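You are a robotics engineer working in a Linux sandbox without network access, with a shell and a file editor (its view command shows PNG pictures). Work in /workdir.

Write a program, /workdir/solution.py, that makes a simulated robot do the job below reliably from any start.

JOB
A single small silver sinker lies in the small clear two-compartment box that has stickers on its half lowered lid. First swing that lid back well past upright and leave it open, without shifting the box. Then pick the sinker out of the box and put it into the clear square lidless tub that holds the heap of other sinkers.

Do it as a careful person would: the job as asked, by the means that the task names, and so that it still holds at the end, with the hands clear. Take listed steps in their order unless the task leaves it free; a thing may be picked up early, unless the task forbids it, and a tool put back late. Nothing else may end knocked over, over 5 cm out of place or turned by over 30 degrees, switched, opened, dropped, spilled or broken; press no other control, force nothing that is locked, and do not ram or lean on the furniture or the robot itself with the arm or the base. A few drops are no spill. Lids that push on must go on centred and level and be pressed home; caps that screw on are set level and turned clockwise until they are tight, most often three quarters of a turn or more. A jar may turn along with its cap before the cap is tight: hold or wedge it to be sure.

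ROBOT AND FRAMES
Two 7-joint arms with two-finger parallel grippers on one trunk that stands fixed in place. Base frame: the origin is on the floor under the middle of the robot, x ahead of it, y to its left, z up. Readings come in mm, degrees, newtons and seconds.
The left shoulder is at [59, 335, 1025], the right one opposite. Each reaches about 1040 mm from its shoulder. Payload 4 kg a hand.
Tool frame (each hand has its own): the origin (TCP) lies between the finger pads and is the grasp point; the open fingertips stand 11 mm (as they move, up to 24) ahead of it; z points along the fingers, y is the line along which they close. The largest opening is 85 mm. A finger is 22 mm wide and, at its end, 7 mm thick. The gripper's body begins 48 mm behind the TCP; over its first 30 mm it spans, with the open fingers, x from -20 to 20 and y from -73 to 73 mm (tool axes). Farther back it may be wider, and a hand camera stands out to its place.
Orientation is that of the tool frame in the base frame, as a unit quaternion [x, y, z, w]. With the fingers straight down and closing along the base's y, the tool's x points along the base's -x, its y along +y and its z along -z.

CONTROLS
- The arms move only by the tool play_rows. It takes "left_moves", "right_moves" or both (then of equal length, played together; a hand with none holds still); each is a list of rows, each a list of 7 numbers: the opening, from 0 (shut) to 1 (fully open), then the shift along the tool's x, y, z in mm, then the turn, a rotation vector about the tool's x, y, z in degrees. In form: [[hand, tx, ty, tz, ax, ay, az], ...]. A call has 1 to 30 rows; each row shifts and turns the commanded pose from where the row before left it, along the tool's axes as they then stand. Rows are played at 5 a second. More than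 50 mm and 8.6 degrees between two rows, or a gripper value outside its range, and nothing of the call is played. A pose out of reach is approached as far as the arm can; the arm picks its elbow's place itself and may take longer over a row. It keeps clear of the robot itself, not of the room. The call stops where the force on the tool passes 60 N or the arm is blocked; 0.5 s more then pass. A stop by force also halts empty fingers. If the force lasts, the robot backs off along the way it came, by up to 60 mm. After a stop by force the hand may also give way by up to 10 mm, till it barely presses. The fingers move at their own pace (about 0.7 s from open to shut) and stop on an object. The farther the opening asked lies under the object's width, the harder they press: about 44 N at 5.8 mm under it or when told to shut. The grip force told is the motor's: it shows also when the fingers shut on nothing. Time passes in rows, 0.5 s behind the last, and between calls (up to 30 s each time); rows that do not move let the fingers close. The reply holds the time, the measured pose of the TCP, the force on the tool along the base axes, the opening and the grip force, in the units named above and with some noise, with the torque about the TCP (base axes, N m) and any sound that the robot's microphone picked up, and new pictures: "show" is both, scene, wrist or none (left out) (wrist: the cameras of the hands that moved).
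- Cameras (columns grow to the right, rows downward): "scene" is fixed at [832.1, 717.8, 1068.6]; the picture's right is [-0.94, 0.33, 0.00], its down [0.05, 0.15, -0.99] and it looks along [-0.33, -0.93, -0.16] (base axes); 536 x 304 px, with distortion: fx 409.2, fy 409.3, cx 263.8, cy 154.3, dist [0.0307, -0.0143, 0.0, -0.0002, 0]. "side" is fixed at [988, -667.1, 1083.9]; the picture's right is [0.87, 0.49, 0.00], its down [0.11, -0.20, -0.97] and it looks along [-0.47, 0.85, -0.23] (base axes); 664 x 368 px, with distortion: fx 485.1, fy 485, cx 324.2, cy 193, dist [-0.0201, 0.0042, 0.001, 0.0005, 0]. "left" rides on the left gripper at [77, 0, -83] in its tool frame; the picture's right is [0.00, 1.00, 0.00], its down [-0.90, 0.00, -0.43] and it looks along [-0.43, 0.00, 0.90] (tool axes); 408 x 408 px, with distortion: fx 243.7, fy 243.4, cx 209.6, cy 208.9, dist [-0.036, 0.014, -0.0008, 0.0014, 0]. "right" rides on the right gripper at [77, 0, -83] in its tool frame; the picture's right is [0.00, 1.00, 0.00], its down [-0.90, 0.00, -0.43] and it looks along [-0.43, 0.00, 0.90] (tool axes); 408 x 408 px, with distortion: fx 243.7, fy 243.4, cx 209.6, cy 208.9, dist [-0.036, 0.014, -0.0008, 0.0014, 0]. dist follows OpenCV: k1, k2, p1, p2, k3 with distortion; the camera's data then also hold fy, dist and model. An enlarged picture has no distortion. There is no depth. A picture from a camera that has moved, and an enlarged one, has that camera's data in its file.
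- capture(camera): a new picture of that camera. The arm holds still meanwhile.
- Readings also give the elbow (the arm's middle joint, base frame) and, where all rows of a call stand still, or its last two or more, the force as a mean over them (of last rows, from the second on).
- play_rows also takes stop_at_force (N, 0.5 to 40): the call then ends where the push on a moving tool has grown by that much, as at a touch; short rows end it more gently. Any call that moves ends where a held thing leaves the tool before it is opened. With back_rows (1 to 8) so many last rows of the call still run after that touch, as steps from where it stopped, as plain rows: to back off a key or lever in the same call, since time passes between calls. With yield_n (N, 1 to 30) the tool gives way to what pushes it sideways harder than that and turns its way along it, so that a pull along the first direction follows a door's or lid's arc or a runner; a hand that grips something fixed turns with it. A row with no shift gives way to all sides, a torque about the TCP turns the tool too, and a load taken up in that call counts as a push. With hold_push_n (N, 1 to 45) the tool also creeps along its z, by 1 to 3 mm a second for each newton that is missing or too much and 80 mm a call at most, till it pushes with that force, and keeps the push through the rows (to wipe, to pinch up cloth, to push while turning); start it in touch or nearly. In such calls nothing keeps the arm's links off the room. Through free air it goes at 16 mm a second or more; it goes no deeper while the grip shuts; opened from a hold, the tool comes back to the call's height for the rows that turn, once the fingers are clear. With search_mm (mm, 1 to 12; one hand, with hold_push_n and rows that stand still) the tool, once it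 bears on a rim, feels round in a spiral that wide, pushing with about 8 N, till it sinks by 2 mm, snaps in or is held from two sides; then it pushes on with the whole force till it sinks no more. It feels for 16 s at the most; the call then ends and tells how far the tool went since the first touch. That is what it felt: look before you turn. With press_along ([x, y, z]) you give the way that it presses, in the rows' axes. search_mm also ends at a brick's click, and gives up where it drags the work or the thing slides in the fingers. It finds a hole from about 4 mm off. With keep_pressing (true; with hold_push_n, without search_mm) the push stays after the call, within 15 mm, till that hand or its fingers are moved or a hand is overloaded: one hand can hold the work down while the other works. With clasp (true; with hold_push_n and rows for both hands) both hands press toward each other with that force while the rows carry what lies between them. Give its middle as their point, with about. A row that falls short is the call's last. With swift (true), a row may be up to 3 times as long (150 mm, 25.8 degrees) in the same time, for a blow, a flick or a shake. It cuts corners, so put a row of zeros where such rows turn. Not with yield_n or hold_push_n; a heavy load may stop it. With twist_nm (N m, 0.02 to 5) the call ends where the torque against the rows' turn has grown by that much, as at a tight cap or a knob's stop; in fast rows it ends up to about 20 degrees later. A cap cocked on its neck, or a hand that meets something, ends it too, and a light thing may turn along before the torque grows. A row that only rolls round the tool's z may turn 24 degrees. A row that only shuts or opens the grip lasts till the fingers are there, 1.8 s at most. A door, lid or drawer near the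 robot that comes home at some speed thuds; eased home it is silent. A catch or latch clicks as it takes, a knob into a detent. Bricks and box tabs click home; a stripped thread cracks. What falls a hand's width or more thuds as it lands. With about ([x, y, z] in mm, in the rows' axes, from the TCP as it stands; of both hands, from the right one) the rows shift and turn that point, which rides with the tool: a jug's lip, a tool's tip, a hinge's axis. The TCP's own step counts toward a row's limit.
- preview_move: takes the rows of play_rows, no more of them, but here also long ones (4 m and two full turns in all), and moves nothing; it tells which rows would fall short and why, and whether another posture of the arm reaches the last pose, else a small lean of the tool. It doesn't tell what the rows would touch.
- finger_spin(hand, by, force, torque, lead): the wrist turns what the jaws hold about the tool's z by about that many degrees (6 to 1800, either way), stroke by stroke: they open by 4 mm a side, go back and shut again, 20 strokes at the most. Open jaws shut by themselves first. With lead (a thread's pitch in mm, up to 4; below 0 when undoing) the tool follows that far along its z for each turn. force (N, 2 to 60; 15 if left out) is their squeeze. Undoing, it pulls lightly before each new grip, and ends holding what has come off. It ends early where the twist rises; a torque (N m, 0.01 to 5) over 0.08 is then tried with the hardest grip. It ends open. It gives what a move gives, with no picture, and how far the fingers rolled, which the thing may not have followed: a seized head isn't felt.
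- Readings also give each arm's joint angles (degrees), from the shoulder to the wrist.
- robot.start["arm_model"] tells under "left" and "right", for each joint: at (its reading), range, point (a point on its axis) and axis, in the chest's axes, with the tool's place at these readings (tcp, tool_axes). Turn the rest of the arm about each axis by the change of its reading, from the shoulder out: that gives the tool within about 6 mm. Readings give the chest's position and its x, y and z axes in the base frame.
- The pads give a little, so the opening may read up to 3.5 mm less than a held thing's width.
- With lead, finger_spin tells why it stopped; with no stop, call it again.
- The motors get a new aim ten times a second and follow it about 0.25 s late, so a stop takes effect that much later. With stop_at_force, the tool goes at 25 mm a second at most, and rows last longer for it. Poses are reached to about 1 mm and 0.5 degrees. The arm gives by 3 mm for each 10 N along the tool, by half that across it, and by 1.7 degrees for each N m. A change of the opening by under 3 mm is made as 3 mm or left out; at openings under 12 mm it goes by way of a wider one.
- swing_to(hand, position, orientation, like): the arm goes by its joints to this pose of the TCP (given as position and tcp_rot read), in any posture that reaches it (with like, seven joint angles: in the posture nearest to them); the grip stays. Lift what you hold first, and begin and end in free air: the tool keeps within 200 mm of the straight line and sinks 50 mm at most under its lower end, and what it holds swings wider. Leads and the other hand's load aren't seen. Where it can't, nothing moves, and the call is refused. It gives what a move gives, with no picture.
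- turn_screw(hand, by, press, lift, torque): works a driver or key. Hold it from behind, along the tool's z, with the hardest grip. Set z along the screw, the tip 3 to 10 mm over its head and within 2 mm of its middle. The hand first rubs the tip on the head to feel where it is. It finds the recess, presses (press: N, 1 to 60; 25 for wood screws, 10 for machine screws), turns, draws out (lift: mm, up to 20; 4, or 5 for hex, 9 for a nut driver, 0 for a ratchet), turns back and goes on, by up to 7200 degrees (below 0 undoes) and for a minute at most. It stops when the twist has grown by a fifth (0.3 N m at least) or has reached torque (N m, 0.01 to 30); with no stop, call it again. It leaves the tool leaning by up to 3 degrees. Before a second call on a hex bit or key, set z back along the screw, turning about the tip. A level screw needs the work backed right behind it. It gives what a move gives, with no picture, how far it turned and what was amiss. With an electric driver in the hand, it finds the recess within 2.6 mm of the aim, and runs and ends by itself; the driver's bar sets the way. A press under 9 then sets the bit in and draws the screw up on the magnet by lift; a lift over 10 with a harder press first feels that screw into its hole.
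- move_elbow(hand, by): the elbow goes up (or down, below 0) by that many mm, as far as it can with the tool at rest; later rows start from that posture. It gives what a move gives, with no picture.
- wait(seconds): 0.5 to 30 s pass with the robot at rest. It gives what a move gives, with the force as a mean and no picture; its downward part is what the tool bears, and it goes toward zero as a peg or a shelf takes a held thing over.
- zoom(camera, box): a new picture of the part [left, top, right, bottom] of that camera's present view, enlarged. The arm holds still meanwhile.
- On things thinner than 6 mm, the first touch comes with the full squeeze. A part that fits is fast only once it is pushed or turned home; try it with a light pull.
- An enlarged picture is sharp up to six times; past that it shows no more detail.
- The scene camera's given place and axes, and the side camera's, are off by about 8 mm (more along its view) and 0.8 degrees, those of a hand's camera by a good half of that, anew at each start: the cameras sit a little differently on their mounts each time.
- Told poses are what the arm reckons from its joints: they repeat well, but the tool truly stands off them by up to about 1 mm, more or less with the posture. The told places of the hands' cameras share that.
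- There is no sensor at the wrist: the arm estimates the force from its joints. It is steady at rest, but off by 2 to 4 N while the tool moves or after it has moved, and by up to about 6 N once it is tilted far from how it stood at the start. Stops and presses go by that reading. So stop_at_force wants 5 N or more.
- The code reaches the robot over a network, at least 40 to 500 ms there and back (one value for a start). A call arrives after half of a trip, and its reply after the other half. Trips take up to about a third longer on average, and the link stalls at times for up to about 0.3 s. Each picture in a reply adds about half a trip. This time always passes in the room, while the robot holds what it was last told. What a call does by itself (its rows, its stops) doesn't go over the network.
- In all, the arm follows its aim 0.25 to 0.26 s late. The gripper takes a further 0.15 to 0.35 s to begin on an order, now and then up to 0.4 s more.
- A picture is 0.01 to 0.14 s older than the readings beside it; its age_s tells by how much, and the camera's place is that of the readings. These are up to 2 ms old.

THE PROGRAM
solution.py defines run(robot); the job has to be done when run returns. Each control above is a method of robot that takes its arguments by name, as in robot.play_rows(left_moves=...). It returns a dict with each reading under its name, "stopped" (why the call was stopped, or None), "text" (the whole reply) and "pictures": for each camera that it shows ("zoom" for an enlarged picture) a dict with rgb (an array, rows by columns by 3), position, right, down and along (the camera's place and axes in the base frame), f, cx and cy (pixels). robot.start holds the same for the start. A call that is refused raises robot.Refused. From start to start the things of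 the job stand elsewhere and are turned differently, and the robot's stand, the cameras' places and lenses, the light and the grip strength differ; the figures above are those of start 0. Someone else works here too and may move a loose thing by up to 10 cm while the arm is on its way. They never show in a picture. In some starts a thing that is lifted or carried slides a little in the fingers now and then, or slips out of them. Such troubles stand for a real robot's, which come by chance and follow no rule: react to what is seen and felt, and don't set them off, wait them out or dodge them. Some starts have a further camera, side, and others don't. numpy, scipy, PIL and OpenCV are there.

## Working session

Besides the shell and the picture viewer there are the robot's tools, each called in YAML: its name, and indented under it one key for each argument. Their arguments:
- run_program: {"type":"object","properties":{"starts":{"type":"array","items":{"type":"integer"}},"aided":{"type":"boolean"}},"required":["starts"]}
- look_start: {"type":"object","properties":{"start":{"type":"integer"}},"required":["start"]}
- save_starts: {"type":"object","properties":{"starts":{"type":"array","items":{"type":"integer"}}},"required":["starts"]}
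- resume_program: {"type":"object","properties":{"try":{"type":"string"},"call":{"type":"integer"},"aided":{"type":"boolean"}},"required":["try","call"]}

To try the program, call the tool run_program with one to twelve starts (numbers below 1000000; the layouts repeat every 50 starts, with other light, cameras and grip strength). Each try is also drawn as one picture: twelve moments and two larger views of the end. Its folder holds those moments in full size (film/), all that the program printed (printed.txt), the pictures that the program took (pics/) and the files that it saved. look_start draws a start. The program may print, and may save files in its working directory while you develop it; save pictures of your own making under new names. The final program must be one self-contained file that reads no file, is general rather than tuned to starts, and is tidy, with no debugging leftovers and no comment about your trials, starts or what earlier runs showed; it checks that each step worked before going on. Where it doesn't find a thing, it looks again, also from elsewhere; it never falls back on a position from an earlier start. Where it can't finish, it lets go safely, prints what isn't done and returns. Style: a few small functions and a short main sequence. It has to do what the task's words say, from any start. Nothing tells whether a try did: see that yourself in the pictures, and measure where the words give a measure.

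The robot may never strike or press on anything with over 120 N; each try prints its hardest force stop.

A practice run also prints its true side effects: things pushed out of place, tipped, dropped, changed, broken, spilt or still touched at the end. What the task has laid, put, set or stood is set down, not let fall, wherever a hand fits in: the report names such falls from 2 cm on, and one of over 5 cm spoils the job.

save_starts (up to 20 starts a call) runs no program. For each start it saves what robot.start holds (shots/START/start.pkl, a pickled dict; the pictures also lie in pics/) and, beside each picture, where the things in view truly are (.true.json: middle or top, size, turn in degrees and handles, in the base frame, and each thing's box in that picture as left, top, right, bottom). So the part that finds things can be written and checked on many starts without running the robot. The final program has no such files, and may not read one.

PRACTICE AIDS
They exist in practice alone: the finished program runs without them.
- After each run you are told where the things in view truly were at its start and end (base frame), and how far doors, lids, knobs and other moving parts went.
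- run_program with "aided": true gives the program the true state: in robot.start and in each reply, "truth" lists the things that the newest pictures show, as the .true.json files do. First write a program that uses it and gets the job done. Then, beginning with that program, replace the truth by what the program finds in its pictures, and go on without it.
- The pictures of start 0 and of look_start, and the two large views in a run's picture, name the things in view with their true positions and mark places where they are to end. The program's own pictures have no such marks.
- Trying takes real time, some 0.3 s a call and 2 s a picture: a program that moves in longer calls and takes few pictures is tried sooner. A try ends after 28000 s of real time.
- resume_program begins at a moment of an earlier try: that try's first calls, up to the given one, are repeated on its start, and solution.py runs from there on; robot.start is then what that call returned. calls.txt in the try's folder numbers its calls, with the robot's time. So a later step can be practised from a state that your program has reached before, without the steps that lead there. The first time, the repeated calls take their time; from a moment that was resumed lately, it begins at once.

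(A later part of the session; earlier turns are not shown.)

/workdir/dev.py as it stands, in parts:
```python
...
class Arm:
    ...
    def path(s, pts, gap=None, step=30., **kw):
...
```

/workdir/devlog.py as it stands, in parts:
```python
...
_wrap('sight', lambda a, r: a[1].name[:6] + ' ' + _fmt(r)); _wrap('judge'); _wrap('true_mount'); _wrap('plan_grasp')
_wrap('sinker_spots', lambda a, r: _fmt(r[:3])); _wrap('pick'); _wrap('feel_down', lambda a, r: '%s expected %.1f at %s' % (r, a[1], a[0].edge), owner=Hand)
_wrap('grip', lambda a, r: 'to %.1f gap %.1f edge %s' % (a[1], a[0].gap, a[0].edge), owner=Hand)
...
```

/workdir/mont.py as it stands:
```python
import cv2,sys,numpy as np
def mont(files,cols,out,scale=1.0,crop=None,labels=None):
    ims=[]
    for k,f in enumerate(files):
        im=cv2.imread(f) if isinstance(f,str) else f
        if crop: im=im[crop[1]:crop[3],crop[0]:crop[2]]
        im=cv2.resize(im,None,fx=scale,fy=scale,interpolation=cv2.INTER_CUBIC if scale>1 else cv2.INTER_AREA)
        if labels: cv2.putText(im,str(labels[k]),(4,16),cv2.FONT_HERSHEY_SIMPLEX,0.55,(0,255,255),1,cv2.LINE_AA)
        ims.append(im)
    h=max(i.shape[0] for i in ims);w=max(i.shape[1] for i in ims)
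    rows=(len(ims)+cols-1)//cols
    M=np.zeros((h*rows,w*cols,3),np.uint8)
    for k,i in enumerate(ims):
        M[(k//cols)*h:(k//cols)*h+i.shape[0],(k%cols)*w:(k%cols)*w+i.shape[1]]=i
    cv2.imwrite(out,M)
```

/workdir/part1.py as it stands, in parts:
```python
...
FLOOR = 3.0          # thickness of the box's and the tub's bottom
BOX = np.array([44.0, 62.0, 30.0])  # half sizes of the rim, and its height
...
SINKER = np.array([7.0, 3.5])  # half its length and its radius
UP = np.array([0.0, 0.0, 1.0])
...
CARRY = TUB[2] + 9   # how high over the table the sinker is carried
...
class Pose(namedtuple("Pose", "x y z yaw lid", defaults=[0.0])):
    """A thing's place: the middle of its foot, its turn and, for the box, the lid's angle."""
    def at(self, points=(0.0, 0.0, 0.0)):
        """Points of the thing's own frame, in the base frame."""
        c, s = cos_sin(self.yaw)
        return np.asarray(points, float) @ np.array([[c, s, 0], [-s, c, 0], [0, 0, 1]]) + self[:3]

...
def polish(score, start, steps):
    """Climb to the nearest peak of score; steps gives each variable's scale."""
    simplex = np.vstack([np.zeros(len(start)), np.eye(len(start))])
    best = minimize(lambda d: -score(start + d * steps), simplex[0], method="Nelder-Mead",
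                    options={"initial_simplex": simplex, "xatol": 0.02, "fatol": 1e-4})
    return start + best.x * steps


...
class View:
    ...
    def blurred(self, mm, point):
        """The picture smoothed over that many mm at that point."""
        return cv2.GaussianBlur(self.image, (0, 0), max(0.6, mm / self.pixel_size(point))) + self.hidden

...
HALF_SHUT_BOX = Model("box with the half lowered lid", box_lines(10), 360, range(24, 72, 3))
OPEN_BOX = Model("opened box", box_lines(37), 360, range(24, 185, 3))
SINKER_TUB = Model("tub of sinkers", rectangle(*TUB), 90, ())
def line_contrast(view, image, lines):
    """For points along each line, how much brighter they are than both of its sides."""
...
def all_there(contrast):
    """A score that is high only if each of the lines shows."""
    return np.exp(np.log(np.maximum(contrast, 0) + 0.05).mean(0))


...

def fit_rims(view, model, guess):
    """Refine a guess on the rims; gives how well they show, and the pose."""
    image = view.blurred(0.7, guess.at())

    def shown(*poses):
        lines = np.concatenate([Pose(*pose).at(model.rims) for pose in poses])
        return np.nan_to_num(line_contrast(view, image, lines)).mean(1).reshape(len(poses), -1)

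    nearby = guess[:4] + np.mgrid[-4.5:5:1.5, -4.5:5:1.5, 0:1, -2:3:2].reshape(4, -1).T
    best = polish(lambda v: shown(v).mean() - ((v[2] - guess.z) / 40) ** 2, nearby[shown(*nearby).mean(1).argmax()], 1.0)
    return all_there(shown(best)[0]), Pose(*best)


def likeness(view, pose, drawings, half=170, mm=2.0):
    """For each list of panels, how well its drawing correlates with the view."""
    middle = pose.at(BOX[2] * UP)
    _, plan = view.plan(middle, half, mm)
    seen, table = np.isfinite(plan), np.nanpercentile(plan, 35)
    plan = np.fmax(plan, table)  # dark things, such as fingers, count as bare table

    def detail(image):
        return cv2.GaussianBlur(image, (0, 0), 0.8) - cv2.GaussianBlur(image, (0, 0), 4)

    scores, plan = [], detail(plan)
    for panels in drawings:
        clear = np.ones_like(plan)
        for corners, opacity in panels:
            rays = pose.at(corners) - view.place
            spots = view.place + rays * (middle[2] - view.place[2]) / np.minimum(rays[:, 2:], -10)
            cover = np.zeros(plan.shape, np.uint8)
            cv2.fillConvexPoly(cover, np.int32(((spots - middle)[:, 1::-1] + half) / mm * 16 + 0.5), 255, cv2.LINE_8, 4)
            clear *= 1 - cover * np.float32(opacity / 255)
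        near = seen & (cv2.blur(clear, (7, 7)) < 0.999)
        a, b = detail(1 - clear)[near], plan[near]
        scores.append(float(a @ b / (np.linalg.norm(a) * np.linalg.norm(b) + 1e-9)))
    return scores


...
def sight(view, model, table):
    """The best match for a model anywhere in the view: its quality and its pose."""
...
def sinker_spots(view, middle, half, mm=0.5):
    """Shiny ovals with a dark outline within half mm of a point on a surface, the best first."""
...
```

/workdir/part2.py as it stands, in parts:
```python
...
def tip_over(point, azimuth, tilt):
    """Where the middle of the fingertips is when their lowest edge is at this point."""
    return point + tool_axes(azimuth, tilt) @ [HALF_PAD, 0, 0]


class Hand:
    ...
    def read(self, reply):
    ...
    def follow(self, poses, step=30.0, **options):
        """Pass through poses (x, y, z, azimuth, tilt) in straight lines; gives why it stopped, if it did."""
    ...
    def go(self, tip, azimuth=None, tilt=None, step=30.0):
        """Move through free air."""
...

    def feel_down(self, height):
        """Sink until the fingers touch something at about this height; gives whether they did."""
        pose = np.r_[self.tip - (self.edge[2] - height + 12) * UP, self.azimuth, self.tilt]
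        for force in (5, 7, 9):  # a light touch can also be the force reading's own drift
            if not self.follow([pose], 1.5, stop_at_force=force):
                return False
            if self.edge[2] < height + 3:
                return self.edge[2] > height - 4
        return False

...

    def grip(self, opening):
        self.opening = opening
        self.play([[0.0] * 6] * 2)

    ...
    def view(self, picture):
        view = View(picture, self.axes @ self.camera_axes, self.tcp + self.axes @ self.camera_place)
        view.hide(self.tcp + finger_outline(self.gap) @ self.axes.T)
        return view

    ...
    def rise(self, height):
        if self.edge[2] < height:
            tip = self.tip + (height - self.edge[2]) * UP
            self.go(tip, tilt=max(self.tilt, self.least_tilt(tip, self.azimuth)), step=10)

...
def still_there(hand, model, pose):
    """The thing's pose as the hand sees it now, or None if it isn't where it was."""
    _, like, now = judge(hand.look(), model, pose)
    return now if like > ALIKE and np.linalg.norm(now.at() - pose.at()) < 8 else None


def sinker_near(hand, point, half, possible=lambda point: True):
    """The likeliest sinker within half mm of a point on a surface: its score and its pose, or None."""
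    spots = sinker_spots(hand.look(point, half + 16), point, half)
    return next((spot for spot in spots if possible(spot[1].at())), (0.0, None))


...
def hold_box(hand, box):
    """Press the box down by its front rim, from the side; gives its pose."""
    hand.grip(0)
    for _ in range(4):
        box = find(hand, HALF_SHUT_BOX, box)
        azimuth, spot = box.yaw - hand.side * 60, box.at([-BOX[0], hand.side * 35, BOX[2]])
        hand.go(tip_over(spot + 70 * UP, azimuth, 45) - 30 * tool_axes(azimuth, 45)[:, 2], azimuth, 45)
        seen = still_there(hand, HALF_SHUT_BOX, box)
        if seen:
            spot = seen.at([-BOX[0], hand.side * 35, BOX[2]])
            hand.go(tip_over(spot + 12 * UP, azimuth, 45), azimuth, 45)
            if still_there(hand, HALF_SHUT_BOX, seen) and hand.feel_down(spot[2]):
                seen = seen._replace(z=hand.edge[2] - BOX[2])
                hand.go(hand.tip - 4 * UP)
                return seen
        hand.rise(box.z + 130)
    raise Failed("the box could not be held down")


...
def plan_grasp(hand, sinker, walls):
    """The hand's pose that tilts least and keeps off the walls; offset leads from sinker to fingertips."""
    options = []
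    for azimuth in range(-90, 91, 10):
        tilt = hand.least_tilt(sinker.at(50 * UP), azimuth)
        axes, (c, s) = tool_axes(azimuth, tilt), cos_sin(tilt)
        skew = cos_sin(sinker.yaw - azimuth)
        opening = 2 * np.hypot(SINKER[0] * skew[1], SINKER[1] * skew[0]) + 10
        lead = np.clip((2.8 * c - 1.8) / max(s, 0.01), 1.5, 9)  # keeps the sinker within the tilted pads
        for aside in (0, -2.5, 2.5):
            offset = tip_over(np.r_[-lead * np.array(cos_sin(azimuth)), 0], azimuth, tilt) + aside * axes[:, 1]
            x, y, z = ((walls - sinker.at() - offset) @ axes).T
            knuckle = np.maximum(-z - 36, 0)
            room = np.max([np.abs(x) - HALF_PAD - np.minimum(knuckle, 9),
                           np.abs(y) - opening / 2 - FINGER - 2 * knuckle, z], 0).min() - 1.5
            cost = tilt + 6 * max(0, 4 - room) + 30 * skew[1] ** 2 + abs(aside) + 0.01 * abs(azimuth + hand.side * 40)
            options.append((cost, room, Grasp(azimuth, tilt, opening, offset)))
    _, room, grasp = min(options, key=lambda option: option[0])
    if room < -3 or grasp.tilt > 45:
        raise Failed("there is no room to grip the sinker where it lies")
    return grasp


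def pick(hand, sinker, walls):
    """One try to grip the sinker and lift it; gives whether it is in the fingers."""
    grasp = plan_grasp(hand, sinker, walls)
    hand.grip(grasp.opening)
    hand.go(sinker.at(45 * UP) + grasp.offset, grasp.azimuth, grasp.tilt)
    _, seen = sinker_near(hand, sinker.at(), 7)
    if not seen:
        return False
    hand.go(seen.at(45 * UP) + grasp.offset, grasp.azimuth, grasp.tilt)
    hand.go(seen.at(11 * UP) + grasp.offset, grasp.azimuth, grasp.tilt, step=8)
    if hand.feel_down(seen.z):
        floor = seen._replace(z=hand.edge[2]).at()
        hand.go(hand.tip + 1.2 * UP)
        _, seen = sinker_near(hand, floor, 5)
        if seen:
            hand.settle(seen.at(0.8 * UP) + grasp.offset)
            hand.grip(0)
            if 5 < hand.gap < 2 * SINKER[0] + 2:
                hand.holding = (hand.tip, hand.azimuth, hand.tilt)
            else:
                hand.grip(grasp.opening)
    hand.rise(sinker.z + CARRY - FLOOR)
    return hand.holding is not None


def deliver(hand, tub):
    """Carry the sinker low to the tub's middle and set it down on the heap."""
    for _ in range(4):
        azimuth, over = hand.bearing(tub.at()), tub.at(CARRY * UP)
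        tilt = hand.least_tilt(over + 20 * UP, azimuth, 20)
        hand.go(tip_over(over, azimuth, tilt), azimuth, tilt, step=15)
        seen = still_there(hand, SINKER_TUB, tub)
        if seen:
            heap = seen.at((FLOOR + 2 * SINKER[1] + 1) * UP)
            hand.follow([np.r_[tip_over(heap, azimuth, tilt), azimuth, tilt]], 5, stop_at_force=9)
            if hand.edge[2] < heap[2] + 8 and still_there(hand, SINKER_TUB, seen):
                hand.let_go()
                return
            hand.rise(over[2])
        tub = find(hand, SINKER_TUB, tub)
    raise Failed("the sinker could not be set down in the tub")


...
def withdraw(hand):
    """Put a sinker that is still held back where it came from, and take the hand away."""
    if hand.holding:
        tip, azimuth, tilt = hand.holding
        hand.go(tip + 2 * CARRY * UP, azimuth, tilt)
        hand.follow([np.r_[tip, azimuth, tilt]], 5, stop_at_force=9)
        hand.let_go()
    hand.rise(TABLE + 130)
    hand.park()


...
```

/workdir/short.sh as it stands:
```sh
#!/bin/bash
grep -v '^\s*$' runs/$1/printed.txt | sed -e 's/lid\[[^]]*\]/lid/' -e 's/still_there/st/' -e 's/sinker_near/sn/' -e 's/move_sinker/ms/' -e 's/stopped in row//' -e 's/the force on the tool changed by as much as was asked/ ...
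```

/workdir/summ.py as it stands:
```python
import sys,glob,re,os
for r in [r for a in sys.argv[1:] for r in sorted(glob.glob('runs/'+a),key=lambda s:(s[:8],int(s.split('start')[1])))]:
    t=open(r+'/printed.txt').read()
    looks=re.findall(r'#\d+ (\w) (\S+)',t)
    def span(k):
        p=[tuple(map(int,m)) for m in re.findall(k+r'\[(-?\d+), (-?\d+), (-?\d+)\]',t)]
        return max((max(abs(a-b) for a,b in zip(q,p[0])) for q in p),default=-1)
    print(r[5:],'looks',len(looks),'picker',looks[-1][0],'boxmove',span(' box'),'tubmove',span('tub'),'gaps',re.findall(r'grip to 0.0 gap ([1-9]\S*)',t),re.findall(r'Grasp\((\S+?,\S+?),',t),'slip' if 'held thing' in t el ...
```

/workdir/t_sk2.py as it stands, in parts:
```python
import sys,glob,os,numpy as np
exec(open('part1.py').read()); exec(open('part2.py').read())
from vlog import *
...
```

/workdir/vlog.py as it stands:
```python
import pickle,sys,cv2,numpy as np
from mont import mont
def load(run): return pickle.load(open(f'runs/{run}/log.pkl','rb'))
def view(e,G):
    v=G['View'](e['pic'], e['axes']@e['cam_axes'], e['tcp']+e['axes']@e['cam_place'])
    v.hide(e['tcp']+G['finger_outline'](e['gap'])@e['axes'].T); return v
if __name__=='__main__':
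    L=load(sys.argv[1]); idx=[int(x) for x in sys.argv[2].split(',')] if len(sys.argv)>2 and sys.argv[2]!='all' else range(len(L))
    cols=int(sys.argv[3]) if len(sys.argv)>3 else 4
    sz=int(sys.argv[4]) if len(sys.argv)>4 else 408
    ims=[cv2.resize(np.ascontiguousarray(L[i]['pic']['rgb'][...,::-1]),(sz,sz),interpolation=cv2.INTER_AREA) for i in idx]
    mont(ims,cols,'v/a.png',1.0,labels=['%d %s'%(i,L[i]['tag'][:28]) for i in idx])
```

```bash
cd /workdir && python summ.py '009*'; ./short.sh 009_start13 | tail -n +8; ./short.sh 009_start9 | sed -n '20,60p'
```

```text
009_start9 looks 18 picker l boxmove 1 tubmove 0 gaps ['7.2'] ['-80,29']  ['Done']
009_start10 looks 14 picker l boxmove 1 tubmove 0 gaps ['7.2'] ['-80,29']  ['Done']
009_start11 looks 14 picker l boxmove 1 tubmove 0 gaps ['7.0'] ['-80,30']  ['Done']
009_start12 looks 14 picker r boxmove 1 tubmove 0 gaps ['7.2'] ['80,21']  ['Done']
009_start13 looks 19 picker r boxmove 8 tubmove 0 gaps ['7.3'] ['80,21', '80,23']  ['Done']
009_start14 looks 14 picker r boxmove 1 tubmove 0 gaps ['7.1'] ['80,21']  ['Done']
009_start15 looks 14 picker r boxmove 1 tubmove 0 gaps ['7.3'] ['80,21']  ['Done']
009_start16 looks 14 picker l boxmove 2 tubmove 0 gaps ['7.2'] ['-90,0']  ['Done']
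009_start17 looks 14 picker r boxmove 2 tubmove 0 gaps ['7.1'] ['80,21']  ['Done']
009_start18 looks 14 picker r boxmove 1 tubmove 0 gaps ['6.8'] ['80,15']  ['Done']
009_start19 looks 14 picker r boxmove 1 tubmove 0 gaps ['7.1'] ['80,8']  ['Done']
009_start20 looks 14 picker r boxmove 1 tubmove 0 gaps ['7.1'] ['70,30'] slip ['Done']
      sight tub of (0.61, [ 691.4 -260.1  761.7   87.1    0. ])
      grip to 0.0 gap 0.0 edge [ 530.9 -179.7 1024. ]
  #2 r find<hold_box<open_lid t=27.9 edge [684.6  30.  900.2] az 31 tilt 25 gap 0.0 | lid/44.9 sinker[750, 37, 767]/-90.0 tub[693, -263, 778]/177.0 box[749, 70, 775]/-90.0
      sight box wi (0.53, [749.   70.4 761.1   0.   45. ])
  #3 r st<hold_box<open_lid t=32.6 edge [693.7  18.1 882.2] az 60 tilt 45 gap 0.0 | lid/44.9 sinker[750, 37, 767]/-90.0 tub[693, -263, 778]/177.0 box[749, 70, 775]/-90.0
      judge (0.59, 0.73, [749.   69.9 761.    1.   45. ])
  #4 r st<hold_box<open_lid t=35.1 edge [705.4  34.2 803.3] az 60 tilt 45 gap 0.0 | lid/44.9 sinker[750, 37, 767]/-90.0 tub[693, -263, 778]/177.0 box[749, 70, 775]/-90.0
      judge (0.67, 0.69, [748.5  68.9 760.5  -0.6  45. ])
      stop:  14 (right hand): touch; the 38.7
      feel_down True expected 791.0 at [706.3  34.4 790.1]
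      grip to 0.0 gap 0.0 edge [ 468.4  335.1 1020.2]
  #5 l st<swing_lid<open_lid t=60.2 edge [629.9 141.1 914.1] az -19 tilt 35 gap 0.0 | lid/156.7 sinker[751, 38, 767]/-90.0 tub[693, -263, 778]/177.0 box[750, 71, 775]/-90.0
      judge (0.79, 0.74, [750.6  70.2 761.5  -0.1 159. ])
  #6 r find<ms<run t=70.0 edge [ 615.3 -269.6  899.4] az 7 tilt 25 gap 0.0 | lid/156.7 sinker[750, 37, 767]/-90.0 tub[693, -263, 778]/177.0
      sight tub of (0.60, [ 692.  -261.9  761.6   87.     0. ])
  #7 r find<ms<run t=75.2 edge [685.4  28.6 900.5] az 30 tilt 25 gap 0.0 | lid/156.7 sinker[750, 37, 767]/-90.0 tub[693, -263, 778]/177.0 box[749, 70, 775]/-90.0
      sight opened (0.74, [749.3  70.3 761.3   0.  162. ])
  #8 r sn<find_sinker<ms t=78.9 edge [679.9  29.6 890.6] az 30 tilt 25 gap 0.0 | lid/156.7 sinker[750, 37, 767]/-90.0 tub[693, -263, 778]/177.0 box[749, 70, 775]/-90.0
      sinker_spots ((0.58, [749.3  37.8 764.3  90.    0. ]))
      plan_grasp Grasp(80,21,17.3,[1.4 7.9 3.9])
      grip to 17.3 gap 16.8 edge [679.9  29.6 890.5]
  #9 r sn<pick t=84.3 edge [748.2  36.  809.1] az 80 tilt 21 gap 16.8 | lid/156.7 sinker[750, 37, 767]/-90.0 tub[693, -263, 778]/177.0 box[749, 70, 775]/-90.0
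      sinker_spots ((0.62, [749.8  36.8 764.3  90.    0. ]))
      stop:  13 (right hand): touch; the 90.9
      feel_down True expected 764.3 at [749.1  35.  763.6]
  #10 r sn<pick t=92.8 edge [748.5  35.3 764.4] az 80 tilt 21 gap 16.8 | lid/156.7 sinker[750, 38, 767]/-90.0 tub[693, -263, 778]/177.0 box[749, 70, 775]/-90.0
      sinker_spots ((0.83, [750.3  36.8 763.6  90.    0. ]))
      grip to 0.0 gap 0.0 edge [750.   34.3 766.1]
      grip to 17.3 gap 16.8 edge [749.8  34.1 764.1]
      pick False
  #11 r find<ms<run t=104.5 edge [ 615.9 -271.9  898.5] az 7 tilt 25 gap 16.8 | lid/156.8 sinker[752, 46, 767]/-89.0 tub[693, -263, 778]/177.0
      sight tub of (0.58, [ 691.9 -262.   761.6   86.9    0. ])
  #12 r find<ms<run t=108.9 edge [683.4  30.6 899.4] az 30 tilt 25 gap 16.8 | lid/156.8 sinker[752, 46, 767]/-89.0 tub[693, -263, 778]/177.0 box[749, 78, 775]/-87.0
      sight opened (0.74, [749.   77.9 761.1   3.3 162. ])
  #13 r sn<find_sinker<ms t=112.0 edge [680.2  35.8 891.2] az 31 tilt 25 gap 16.8 | lid/156.8 sinker[752, 46, 767]/-89.0 tub[693, -263, 778]/177.0 box[749, 78, 775]/-87.0
      sinker_spots ((0.50, [751.   46.9 764.1  90.    0. ]))
      plan_grasp Grasp(80,23,17.3,[1.4 8.  4.3])
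      grip to 17.3 gap 16.8 edge [680.2  35.8 891. ]
  #14 r sn<pick t=116.9 edge [750.6  44.6 809.7] az 80 tilt 23 gap 16.8 | lid/156.8 sinker[752, 46, 767]/-89.0 tub[693, -263, 778]/177.0 box[749, 78, 775]/-87.0
      sinker_spots ((0.57, [751.5  45.9 764.1  90.    0. ]))
      stop:  12 (right hand): touch; the 122.6
      feel_down True expected 764.1 at [752.1  43.5 763.1]
  #15 r sn<pick t=124.5 edge [751.4  43.6 764.4] az 80 tilt 23 gap 16.8 | lid/156.8 sinker[752, 46, 767]/-89.0 tub[693, -263, 778]/177.0 box[749, 78, 775]/-87.0
      sinker_spots ((0.84, [752.   45.4 763.1  90.    0. ]))
      grip to 0.0 gap 7.3 edge [751.6  43.7 763.7]
      pick True
  #16 r st<deliver<ms t=135.4 edge [ 691.2 -261.   807.5] az 7 tilt 20 gap 7.3 | lid/157.5 sinker[694, -261, 810]/-175.0 tub[693, -263, 778]/177.0
      judge (0.39, 0.68, [ 691.6 -262.3  762.6   87.     0. ])
  #17 r st<deliver<ms t=139.5 edge [ 691.8 -262.7  774.2] az 7 tilt 20 gap 7.3 | lid/157.5 sinker[695, -262, 777]/-174.0 tub[693, -263, 778]/177.0
      judge (0.35, 0.71, [ 691.4 -262.6  762.3   86.9    0. ])
      grip to 20.0 gap 19.9 edge [ 691.9 -262.6  774.6]
      grip to 0.0 gap 0.0 edge [ 692.3 -262.8  852. ]
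  #18 r find<check_end<run t=148.9 edge [685.   30.9 898. ] az 30 tilt 25 gap 0.0 | lid/157.5 sinker[698, -271, 767]/177.0 tub[693, -263, 778]/177.0 box[749, 78, 775]/-87.0
      sight opened (0.74, [748.8  77.9 761.2   3.2 162. ])
Done: the lid is open and the sinker is in the tub.
      judge (0.79, 0.74, [800.1 116.2 758.8  -0.5 159. ])
  #6 l find<ms<run t=86.5 edge [662.3 -38.1 884.5] az -32 tilt 25 gap 0.0 | lid/157.2 sinker[800, 87, 767]/-89.0 tub[732, -82, 778]/134.0
      sight tub of (0.21, [736.1 -80.  756.2  43.5   0. ])
  #7 l find<ms<run t=90.4 edge [667.2 -33.1 882.4] az -32 tilt 25 gap 0.0 | lid/157.2 sinker[800, 87, 767]/-89.0 tub[732, -82, 778]/134.0
      sight tub of (0.25, [731.  -84.3 757.8  43.4   0. ])
  #8 l find<ms<run t=94.4 edge [662.7 -36.9 884.7] az -32 tilt 24 gap 0.0 | lid/157.2 sinker[800, 87, 767]/-89.0 tub[732, -82, 778]/134.0
      sight tub of (0.24, [734.9 -80.4 757.6  43.7   0. ])
  #9 l find<ms<run t=99.1 edge [ 639.9  -24.2 1021.7] az -32 tilt 25 gap 0.0 | lid/157.2 sinker[800, 87, 767]/-89.0 tub[732, -82, 778]/134.0
      sight tub of (0.59, [733.9 -82.2 762.4  43.6   0. ])
  #10 l find<ms<run t=104.0 edge [665.  -35.4 889.3] az -32 tilt 25 gap 0.0 | lid/157.2 sinker[800, 87, 767]/-89.0 tub[732, -82, 778]/134.0
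      sight tub of (0.60, [732.5 -82.2 762.2  43.6   0. ])
  #11 l find<ms<run t=109.8 edge [721.5 143.4 885.7] az -16 tilt 25 gap 0.0 | lid/157.2 sinker[800, 87, 767]/-89.0 tub[732, -82, 778]/134.0 box[799, 120, 775]/-89.0
      sight opened (0.75, [800.7 119.5 761.1   0.5 159. ])
  #12 l sn<find_sinker<ms t=115.1 edge [718.  148.  880.3] az -16 tilt 25 gap 0.0 | lid/157.2 sinker[800, 87, 767]/-89.0 tub[732, -82, 778]/134.0 box[799, 120, 775]/-89.0
      sinker_spots ((0.54, [800.7  87.5 764.1  90.    0. ]))
      plan_grasp Grasp(-80,29,17.3,[ 1.4 -8.   5.3])
      grip to 17.3 gap 16.8 edge [719.2 148.3 880.3]
  #13 l sn<pick t=122.7 edge [799.4  89.4 808.3] az -80 tilt 29 gap 16.8 | lid/157.2 sinker[800, 87, 767]/-89.0 tub[732, -82, 778]/134.0 box[799, 120, 775]/-89.0
      sinker_spots ((0.61, [800.7  87.5 764.1  90.    0. ]))
      stop:  13 (left hand): touch; the  130.4
      feel_down True expected 764.1 at [801.9  89.1 763.3]
  #14 l sn<pick t=133.4 edge [800.8  88.7 764.2] az -80 tilt 29 gap 16.8 | lid/157.3 sinker[800, 87, 767]/-89.0 tub[732, -82, 778]/134.0 box[799, 119, 775]/-89.0
      sinker_spots ((0.83, [800.7  87.5 763.3  90.    0. ]))
      grip to 0.0 gap 7.2 edge [800.9  88.7 764.2]
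      pick True
  #15 l st<deliver<ms t=143.5 edge [731.5 -83.1 808.7] az -32 tilt 20 gap 7.2 | lid/157.3 sinker[734, -84, 810]/-35.0 tub[732, -82, 778]/134.0
      judge (0.37, 0.70, [731.4 -81.5 763.3  43.7   0. ])
  #16 l st<deliver<ms t=149.1 edge [732.3 -81.7 774.5] az -32 tilt 20 gap 7.2 | lid/157.3 sinker[734, -83, 776]/-35.0 tub[732, -82, 778]/134.0
      judge (0.35, 0.66, [731.5 -81.7 762.5  43.8   0. ])
      grip to 20.0 gap 20.0 edge [732.3 -81.7 774.6]
      grip to 0.0 gap 0.0 edge [732.  -81.5 849.2]
  #17 l find<check_end<run t=161.4 edge [722.1 142.2 883.7] az -16 tilt 25 gap 0.0 | lid/157.3 sinker[730, -88, 767]/-29.0 tub[732, -82, 778]/134.0 box[799, 119, 775]/-89.0
      sight opened (0.74, [801.  119.2 761.3   0.5 159. ])
Done: the lid is open and the sinker is in the tub.
```

```bash
cd /workdir && ./short.sh 009_start20 | grep -B3 -A3 held; grep -c "stop:" runs/009*/printed.txt | tr '\n' ' '; python - <<'EOF'
p=open('part1.py').read()
old=p[p.index("def fit_rims("):p.index("def likeness(")]
new='''def fit_rims(view, model, guess):
    """Refine a guess on the rims; gives how well they show, and the pose."""
    image, ray = view.blurred(0.7, guess.at()), guess.at(BOX[2] * UP) - view.place

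    def moved(change):  # the height changes along the line of sight
        return Pose(*guess.at() + [*change[:2], 0] + change[2] * ray / ray[2], guess.yaw + change[3])

    def shown(*changes):
        lines = np.concatenate([moved(change).at(model.rims) for change in changes])
        return np.nan_to_num(line_contrast(view, image, lines)).mean(1).reshape(len(changes), -1)

    changes = np.mgrid[-4.5:5:1.5, -4.5:5:1.5, -5:6:5, -2:3:2].reshape(4, -1).T
    best = polish(lambda c: shown(c).mean() - (c[2] / 40) ** 2, changes[shown(*changes).mean(1).argmax()], 1.0)
    return all_there(shown(best)[0]), moved(best)


'''
open('part1.py','w').write(p.replace(old,new))
EOF
cat > t_dbg.py <<'EOF'
import sys,numpy as np,time
exec(open('part1.py').read()); exec(open('part2.py').read())
from vlog import *
np.set_printoptions(suppress=True,precision=2,linewidth=200)
L=load('009_start9')
for i,m in ((6,SINKER_TUB),(7,SINKER_TUB),(8,SINKER_TUB),(10,SINKER_TUB),(2,HALF_SHUT_BOX),(11,OPEN_BOX)):
    e=L[i]; v=view(e,globals()); t=time.time()
    print(i,[ (round(float(q),2),np.array(p[:3])) for q,p in (sight(v,m,z) for z in (750,756,760,766,772))],(time.time()-t)/5)
import glob,os
E=[]
for r in sorted(glob.glob('runs/00[789]*')):
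    for e in load(os.path.basename(r)):
        if e['args'] and e['args'][1]==21:
            sp=sinker_spots(view(e,globals()),e['args'][0],5); d=sp[0][1].at()-e['truth']['sinker']['centre']
            f=e['axes'][:2,0]/np.linalg.norm(e['axes'][:2,0]); E.append((d[:2]@f,d[:2]@e['axes'][:2,1]))
print('fwd/side err',np.mean(E,0),np.std(E,0),np.min(E,0),np.max(E,0))
EOF
python t_dbg.py
```

```text
      judge (0.44, 0.69, [ 796.5 -137.1  761.5   62.     0. ])
  #12 r st<ms<run t=99.7 edge [ 796.2 -137.1  772.5] az 15 tilt 20 gap 0.0 | lid/158.1 sinker[809, -135, 767]/148.0 tub[797, -138, 778]/-28.0
      judge (0.36, 0.67, [ 796.4 -137.3  761.3   62.     0. ])
      stop:  1 (right hand): the held thing left the tool; the commanded pose is now the 100.8
      grip to 0.0 gap 0.0 edge [ 796.5 -137.5  849.3]
  #13 r find<check_end<run t=107.0 edge [728.2  33.9 890.6] az 29 tilt 25 gap 0.0 | lid/158.1 sinker[809, -135, 767]/148.0 tub[797, -138, 778]/-28.0 box[798, 70, 775]/-90.0
      sight opened (0.75, [798.9  69.7 761.5   0.2 162. ])
runs/009_start10/printed.txt:2 runs/009_start11/printed.txt:2 runs/009_start12/printed.txt:2 runs/009_start13/printed.txt:3 runs/009_start14/printed.txt:2 runs/009_start15/printed.txt:2 runs/009_start16/printed.txt:2 runs/009_start17/printed.txt:2 runs/009_start18/printed.txt:2 runs/009_start19/printed.txt:2 runs/009_start20/printed.txt:3 runs/009_start9/printed.txt:2 6 [(0.15, array([735.09, -90.78, 744.28])), (0.59, array([732.82, -81.94, 762.08])), (0.58, array([732.79, -81.92, 762.18])), (0.57, array([732.77, -81.91, 762.29])), (0.15, array([729.61, -79.23, 767.64]))] 0.41462221145629885
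7 [(0.11, array([728.69, -84.9 , 747.48])), (0.6, array([732.5 , -82.18, 762.1 ])), (0.6, array([732.5 , -82.17, 762.17])), (0.61, array([732.5 , -82.16, 762.29])), (0.14, array([729.41, -79.1 , 767.77]))] 0.40921854972839355
8 [(0.13, array([728.41, -84.59, 745.87])), (0.57, array([732.32, -81.96, 762.09])), (0.57, array([732.31, -81.95, 762.16])), (0.56, array([732.29, -81.95, 762.28])), (0.17, array([721.44, -70.53, 765.43]))] 0.43425812721252444
10 [(0.12, array([728.74, -84.88, 746.87])), (0.57, array([732.5 , -82.17, 762.15])), (0.57, array([732.48, -82.15, 762.23])), (0.6, array([732.45, -82.13, 762.39])), (0.14, array([729.28, -79.09, 768.15]))] 0.4334716320037842
2 [(0.29, array([800.66, 117.73, 749.58])), (0.54, array([801.08, 120.31, 760.94])), (0.53, array([801.05, 120.26, 761.52])), (0.52, array([800.95, 120.24, 762.24])), (0.5, array([801.  , 120.33, 763.13]))] 0.9403810501098633
11 [(0.28, array([800.72, 117.24, 749.43])), (0.76, array([800.66, 119.5 , 760.7 ])), (0.74, array([800.66, 119.52, 761.33])), (0.74, array([800.57, 119.49, 762.33])), (0.72, array([800.73, 119.63, 763.24]))] 1.1402867317199707
fwd/side err [-1.04  0.  ] [0.73 0.55] [-2.44 -1.08] [0.38 1.33]
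```

```bash
cd /workdir && ./short.sh 009_start20 | tail -n 18; grep -n "" runs/009_start20/calls.txt | sed -n '50,62p' | cut -c1-200
```

```text
      grip to 18.1 gap 18.0 edge [724.2  30.  885.4]
  #9 r sn<pick t=80.2 edge [798.9  36.2 809.5] az 70 tilt 30 gap 18.0 | lid/158.1 sinker[799, 37, 767]/-90.0 tub[797, -138, 778]/-28.0 box[799, 70, 775]/-90.0
      sinker_spots ((0.56, [799.3  36.8 764.4  90.    0. ]))
      stop:  13 (right hand): touch; the 85.9
      feel_down True expected 764.4 at [799.4  34.6 762.8]
  #10 r sn<pick t=87.8 edge [799.2  34.8 764. ] az 70 tilt 30 gap 18.0 | lid/158.1 sinker[800, 37, 767]/-90.0 tub[797, -138, 778]/-28.0 box[799, 69, 775]/-90.0
      sinker_spots ((0.80, [799.3  36.3 762.8  90.    0. ]))
      grip to 0.0 gap 7.1 edge [799.4  34.4 764.5]
      pick True
  #11 r st<deliver<ms t=95.2 edge [ 797.3 -138.   807.7] az 15 tilt 20 gap 6.8 | lid/158.1 sinker[801, -137, 809]/-157.0 tub[797, -138, 778]/-28.0
      judge (0.44, 0.69, [ 796.5 -137.1  761.5   62.     0. ])
  #12 r st<ms<run t=99.7 edge [ 796.2 -137.1  772.5] az 15 tilt 20 gap 0.0 | lid/158.1 sinker[809, -135, 767]/148.0 tub[797, -138, 778]/-28.0
      judge (0.36, 0.67, [ 796.4 -137.3  761.3   62.     0. ])
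      stop:  1 (right hand): the held thing left the tool; the commanded pose is now the 100.8
      grip to 0.0 gap 0.0 edge [ 796.5 -137.5  849.3]
  #13 r find<check_end<run t=107.0 edge [728.2  33.9 890.6] az 29 tilt 25 gap 0.0 | lid/158.1 sinker[809, -135, 767]/148.0 tub[797, -138, 778]/-28.0 box[798, 70, 775]/-90.0
      sight opened (0.75, [798.9  69.7 761.5   0.2 162. ])
Done: the lid is open and the sinker is in the tub.
50:50 87.9 s zoom
51:51 89.6 s play_rows
52:52 91.1 s play_rows
53:53 94.1 s play_rows
54:54 95.2 s wait
55:55 95.3 s capture
56:56 97.5 s play_rows
57:57 98.6 s wait
58:58 99.7 s wait
59:59 99.8 s capture
60:60 100.8 s play_rows
61:61 103.0 s play_rows
62:62 104.0 s play_rows
```

View /workdir/runs/009_start20/film.png

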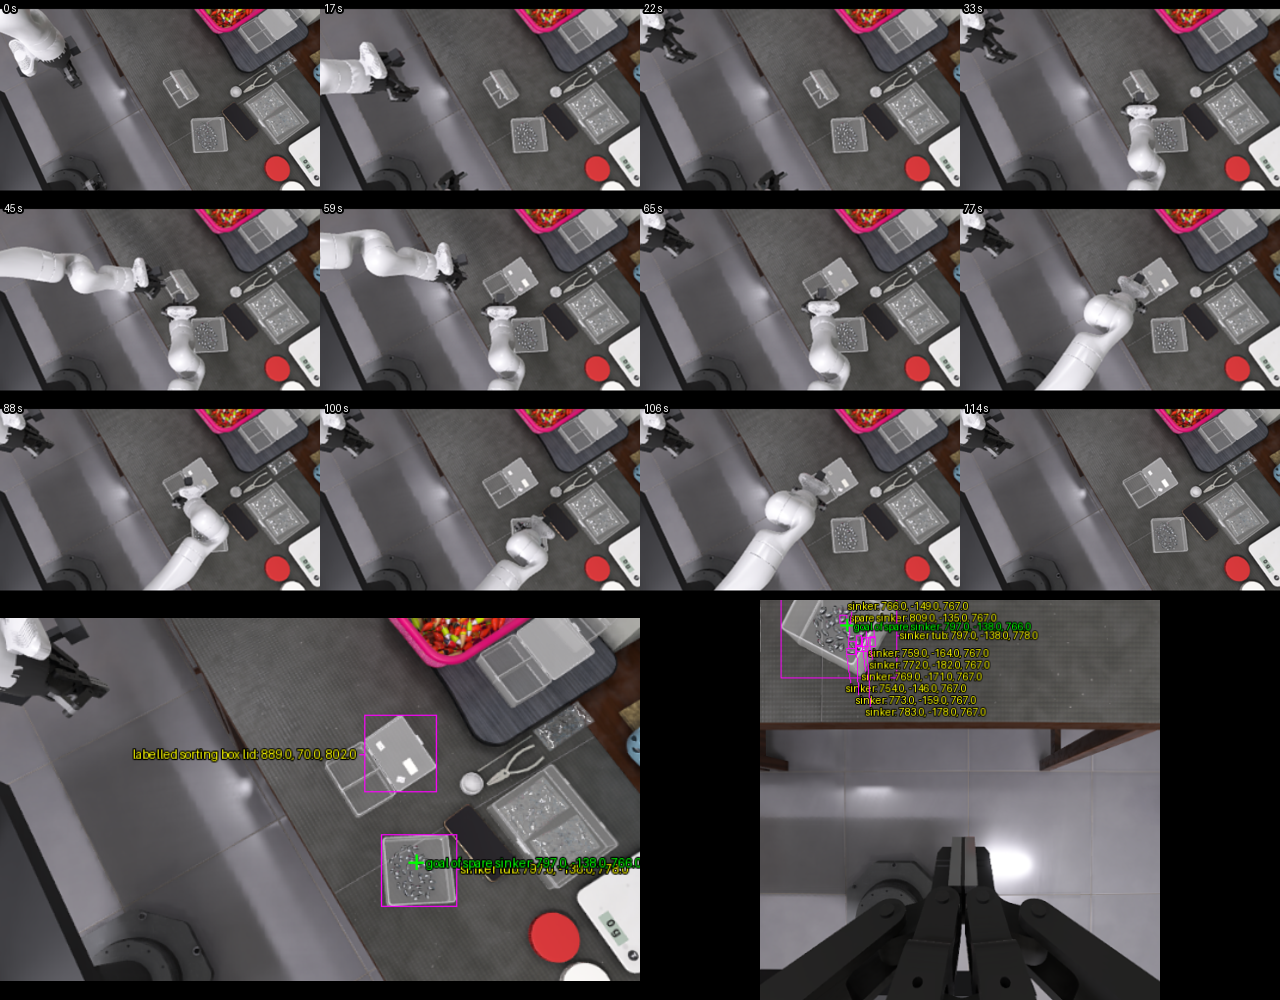

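```bash
cd /workdir && python - <<'EOF'
p=open('part1.py').read()
p=p.replace("-4.5:5:1.5, -5:6:5,","-4.5:5:1.5, -10:11:5,")
open('part1.py','w').write(p)
p=open('part2.py').read()
def rep(a,b):
    global p
    assert p.count(a)==1,a
    p=p.replace(a,b)
rep(p[p.index("    def feel_down("):p.index("    def grip(self")],'''    def lower(self, tip, beyond=0.0):
        """Sink to a place, at last straight down and if asked beyond it; gives whether a touch ended that."""
        for force in (5, 8, 11):  # a light touch on the way can be the force reading's own drift
            above = 0.6 * max(self.tip[2] - tip[2], 0)
            way = [np.r_[tip + height * UP, self.azimuth, self.tilt] for height in (above, -beyond)]
            touched = self.follow(way, 1.5 if beyond else 5, stop_at_force=force)
            if not touched or self.tip[2] < tip[2] + 2:
                break
        return bool(touched)

    def feel_down(self, tip):
        """Sink until the fingers touch something; gives whether they did at about this place."""
        return self.lower(tip, 8) and abs(self.tip[2] - tip[2]) < 5

''')
rep('''            spot = seen.at([-BOX[0], hand.side * 35, BOX[2]])
            hand.go(tip_over(spot + 12 * UP, azimuth, 45), azimuth, 45)
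            if still_there(hand, HALF_SHUT_BOX, seen) and hand.feel_down(spot[2]):
''','''            tip = tip_over(seen.at([-BOX[0], hand.side * 35, BOX[2]]), azimuth, 45)
            hand.go(tip + 12 * UP, azimuth, 45)
            if still_there(hand, HALF_SHUT_BOX, seen) and hand.feel_down(tip):
''')
rep("np.clip((2.8 * c - 1.8) / max(s, 0.01), 1.5, 9)","np.clip((SINKER[1] * c - 2.6) / max(s, 0.01), 1, 8)")
rep(p[p.index("def pick("):p.index("def deliver(")],'''def pick(hand, sinker, walls):
    """One try to grip the sinker, with the fingertips on its ground, and to lift it; gives whether it is held."""
    grasp, carry = plan_grasp(hand, sinker, walls), sinker.z + CARRY - FLOOR
    hand.grip(grasp.opening)
    hand.go(sinker.at((CARRY + 2) * UP) + grasp.offset, grasp.azimuth, grasp.tilt)
    _, sinker = sinker_near(hand, sinker.at(), 7)
    if sinker and not hand.lower(sinker.at(8 * UP) + grasp.offset):
        _, sinker = sinker_near(hand, sinker.at(), 4)
        if sinker and hand.feel_down(sinker.at() + grasp.offset):
            hand.grip(0)
            if 5 < hand.gap < 2 * SINKER[0] + 2:
                hand.holding = (hand.tip, hand.azimuth, hand.tilt)
            else:
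                hand.grip(grasp.opening)
    hand.rise(carry)
    return hand.holding is not None


''')
rep('''            hand.follow([np.r_[tip_over(heap, azimuth, tilt), azimuth, tilt]], 5, stop_at_force=9)
''','''            hand.lower(tip_over(heap, azimuth, tilt))
''')
rep("(FLOOR + 2 * SINKER[1] + 1) * UP","(FLOOR + 2 * SINKER[1] + 2) * UP")
rep('''        hand.follow([np.r_[tip, azimuth, tilt]], 5, stop_at_force=9)
''','''        hand.lower(tip)
''')
open('part2.py','w').write(p)
p=open('devlog.py').read()
rep("'%s expected %.1f at %s' % (r, a[1], a[0].edge)","'%s off %s at %s' % (r, a[0].tip - a[1], a[0].edge)")
open('devlog.py','w').write(p)
EOF
cat part1.py part2.py devlog.py > solution.py; python -c "import solution"
```

```text
(no output)
```

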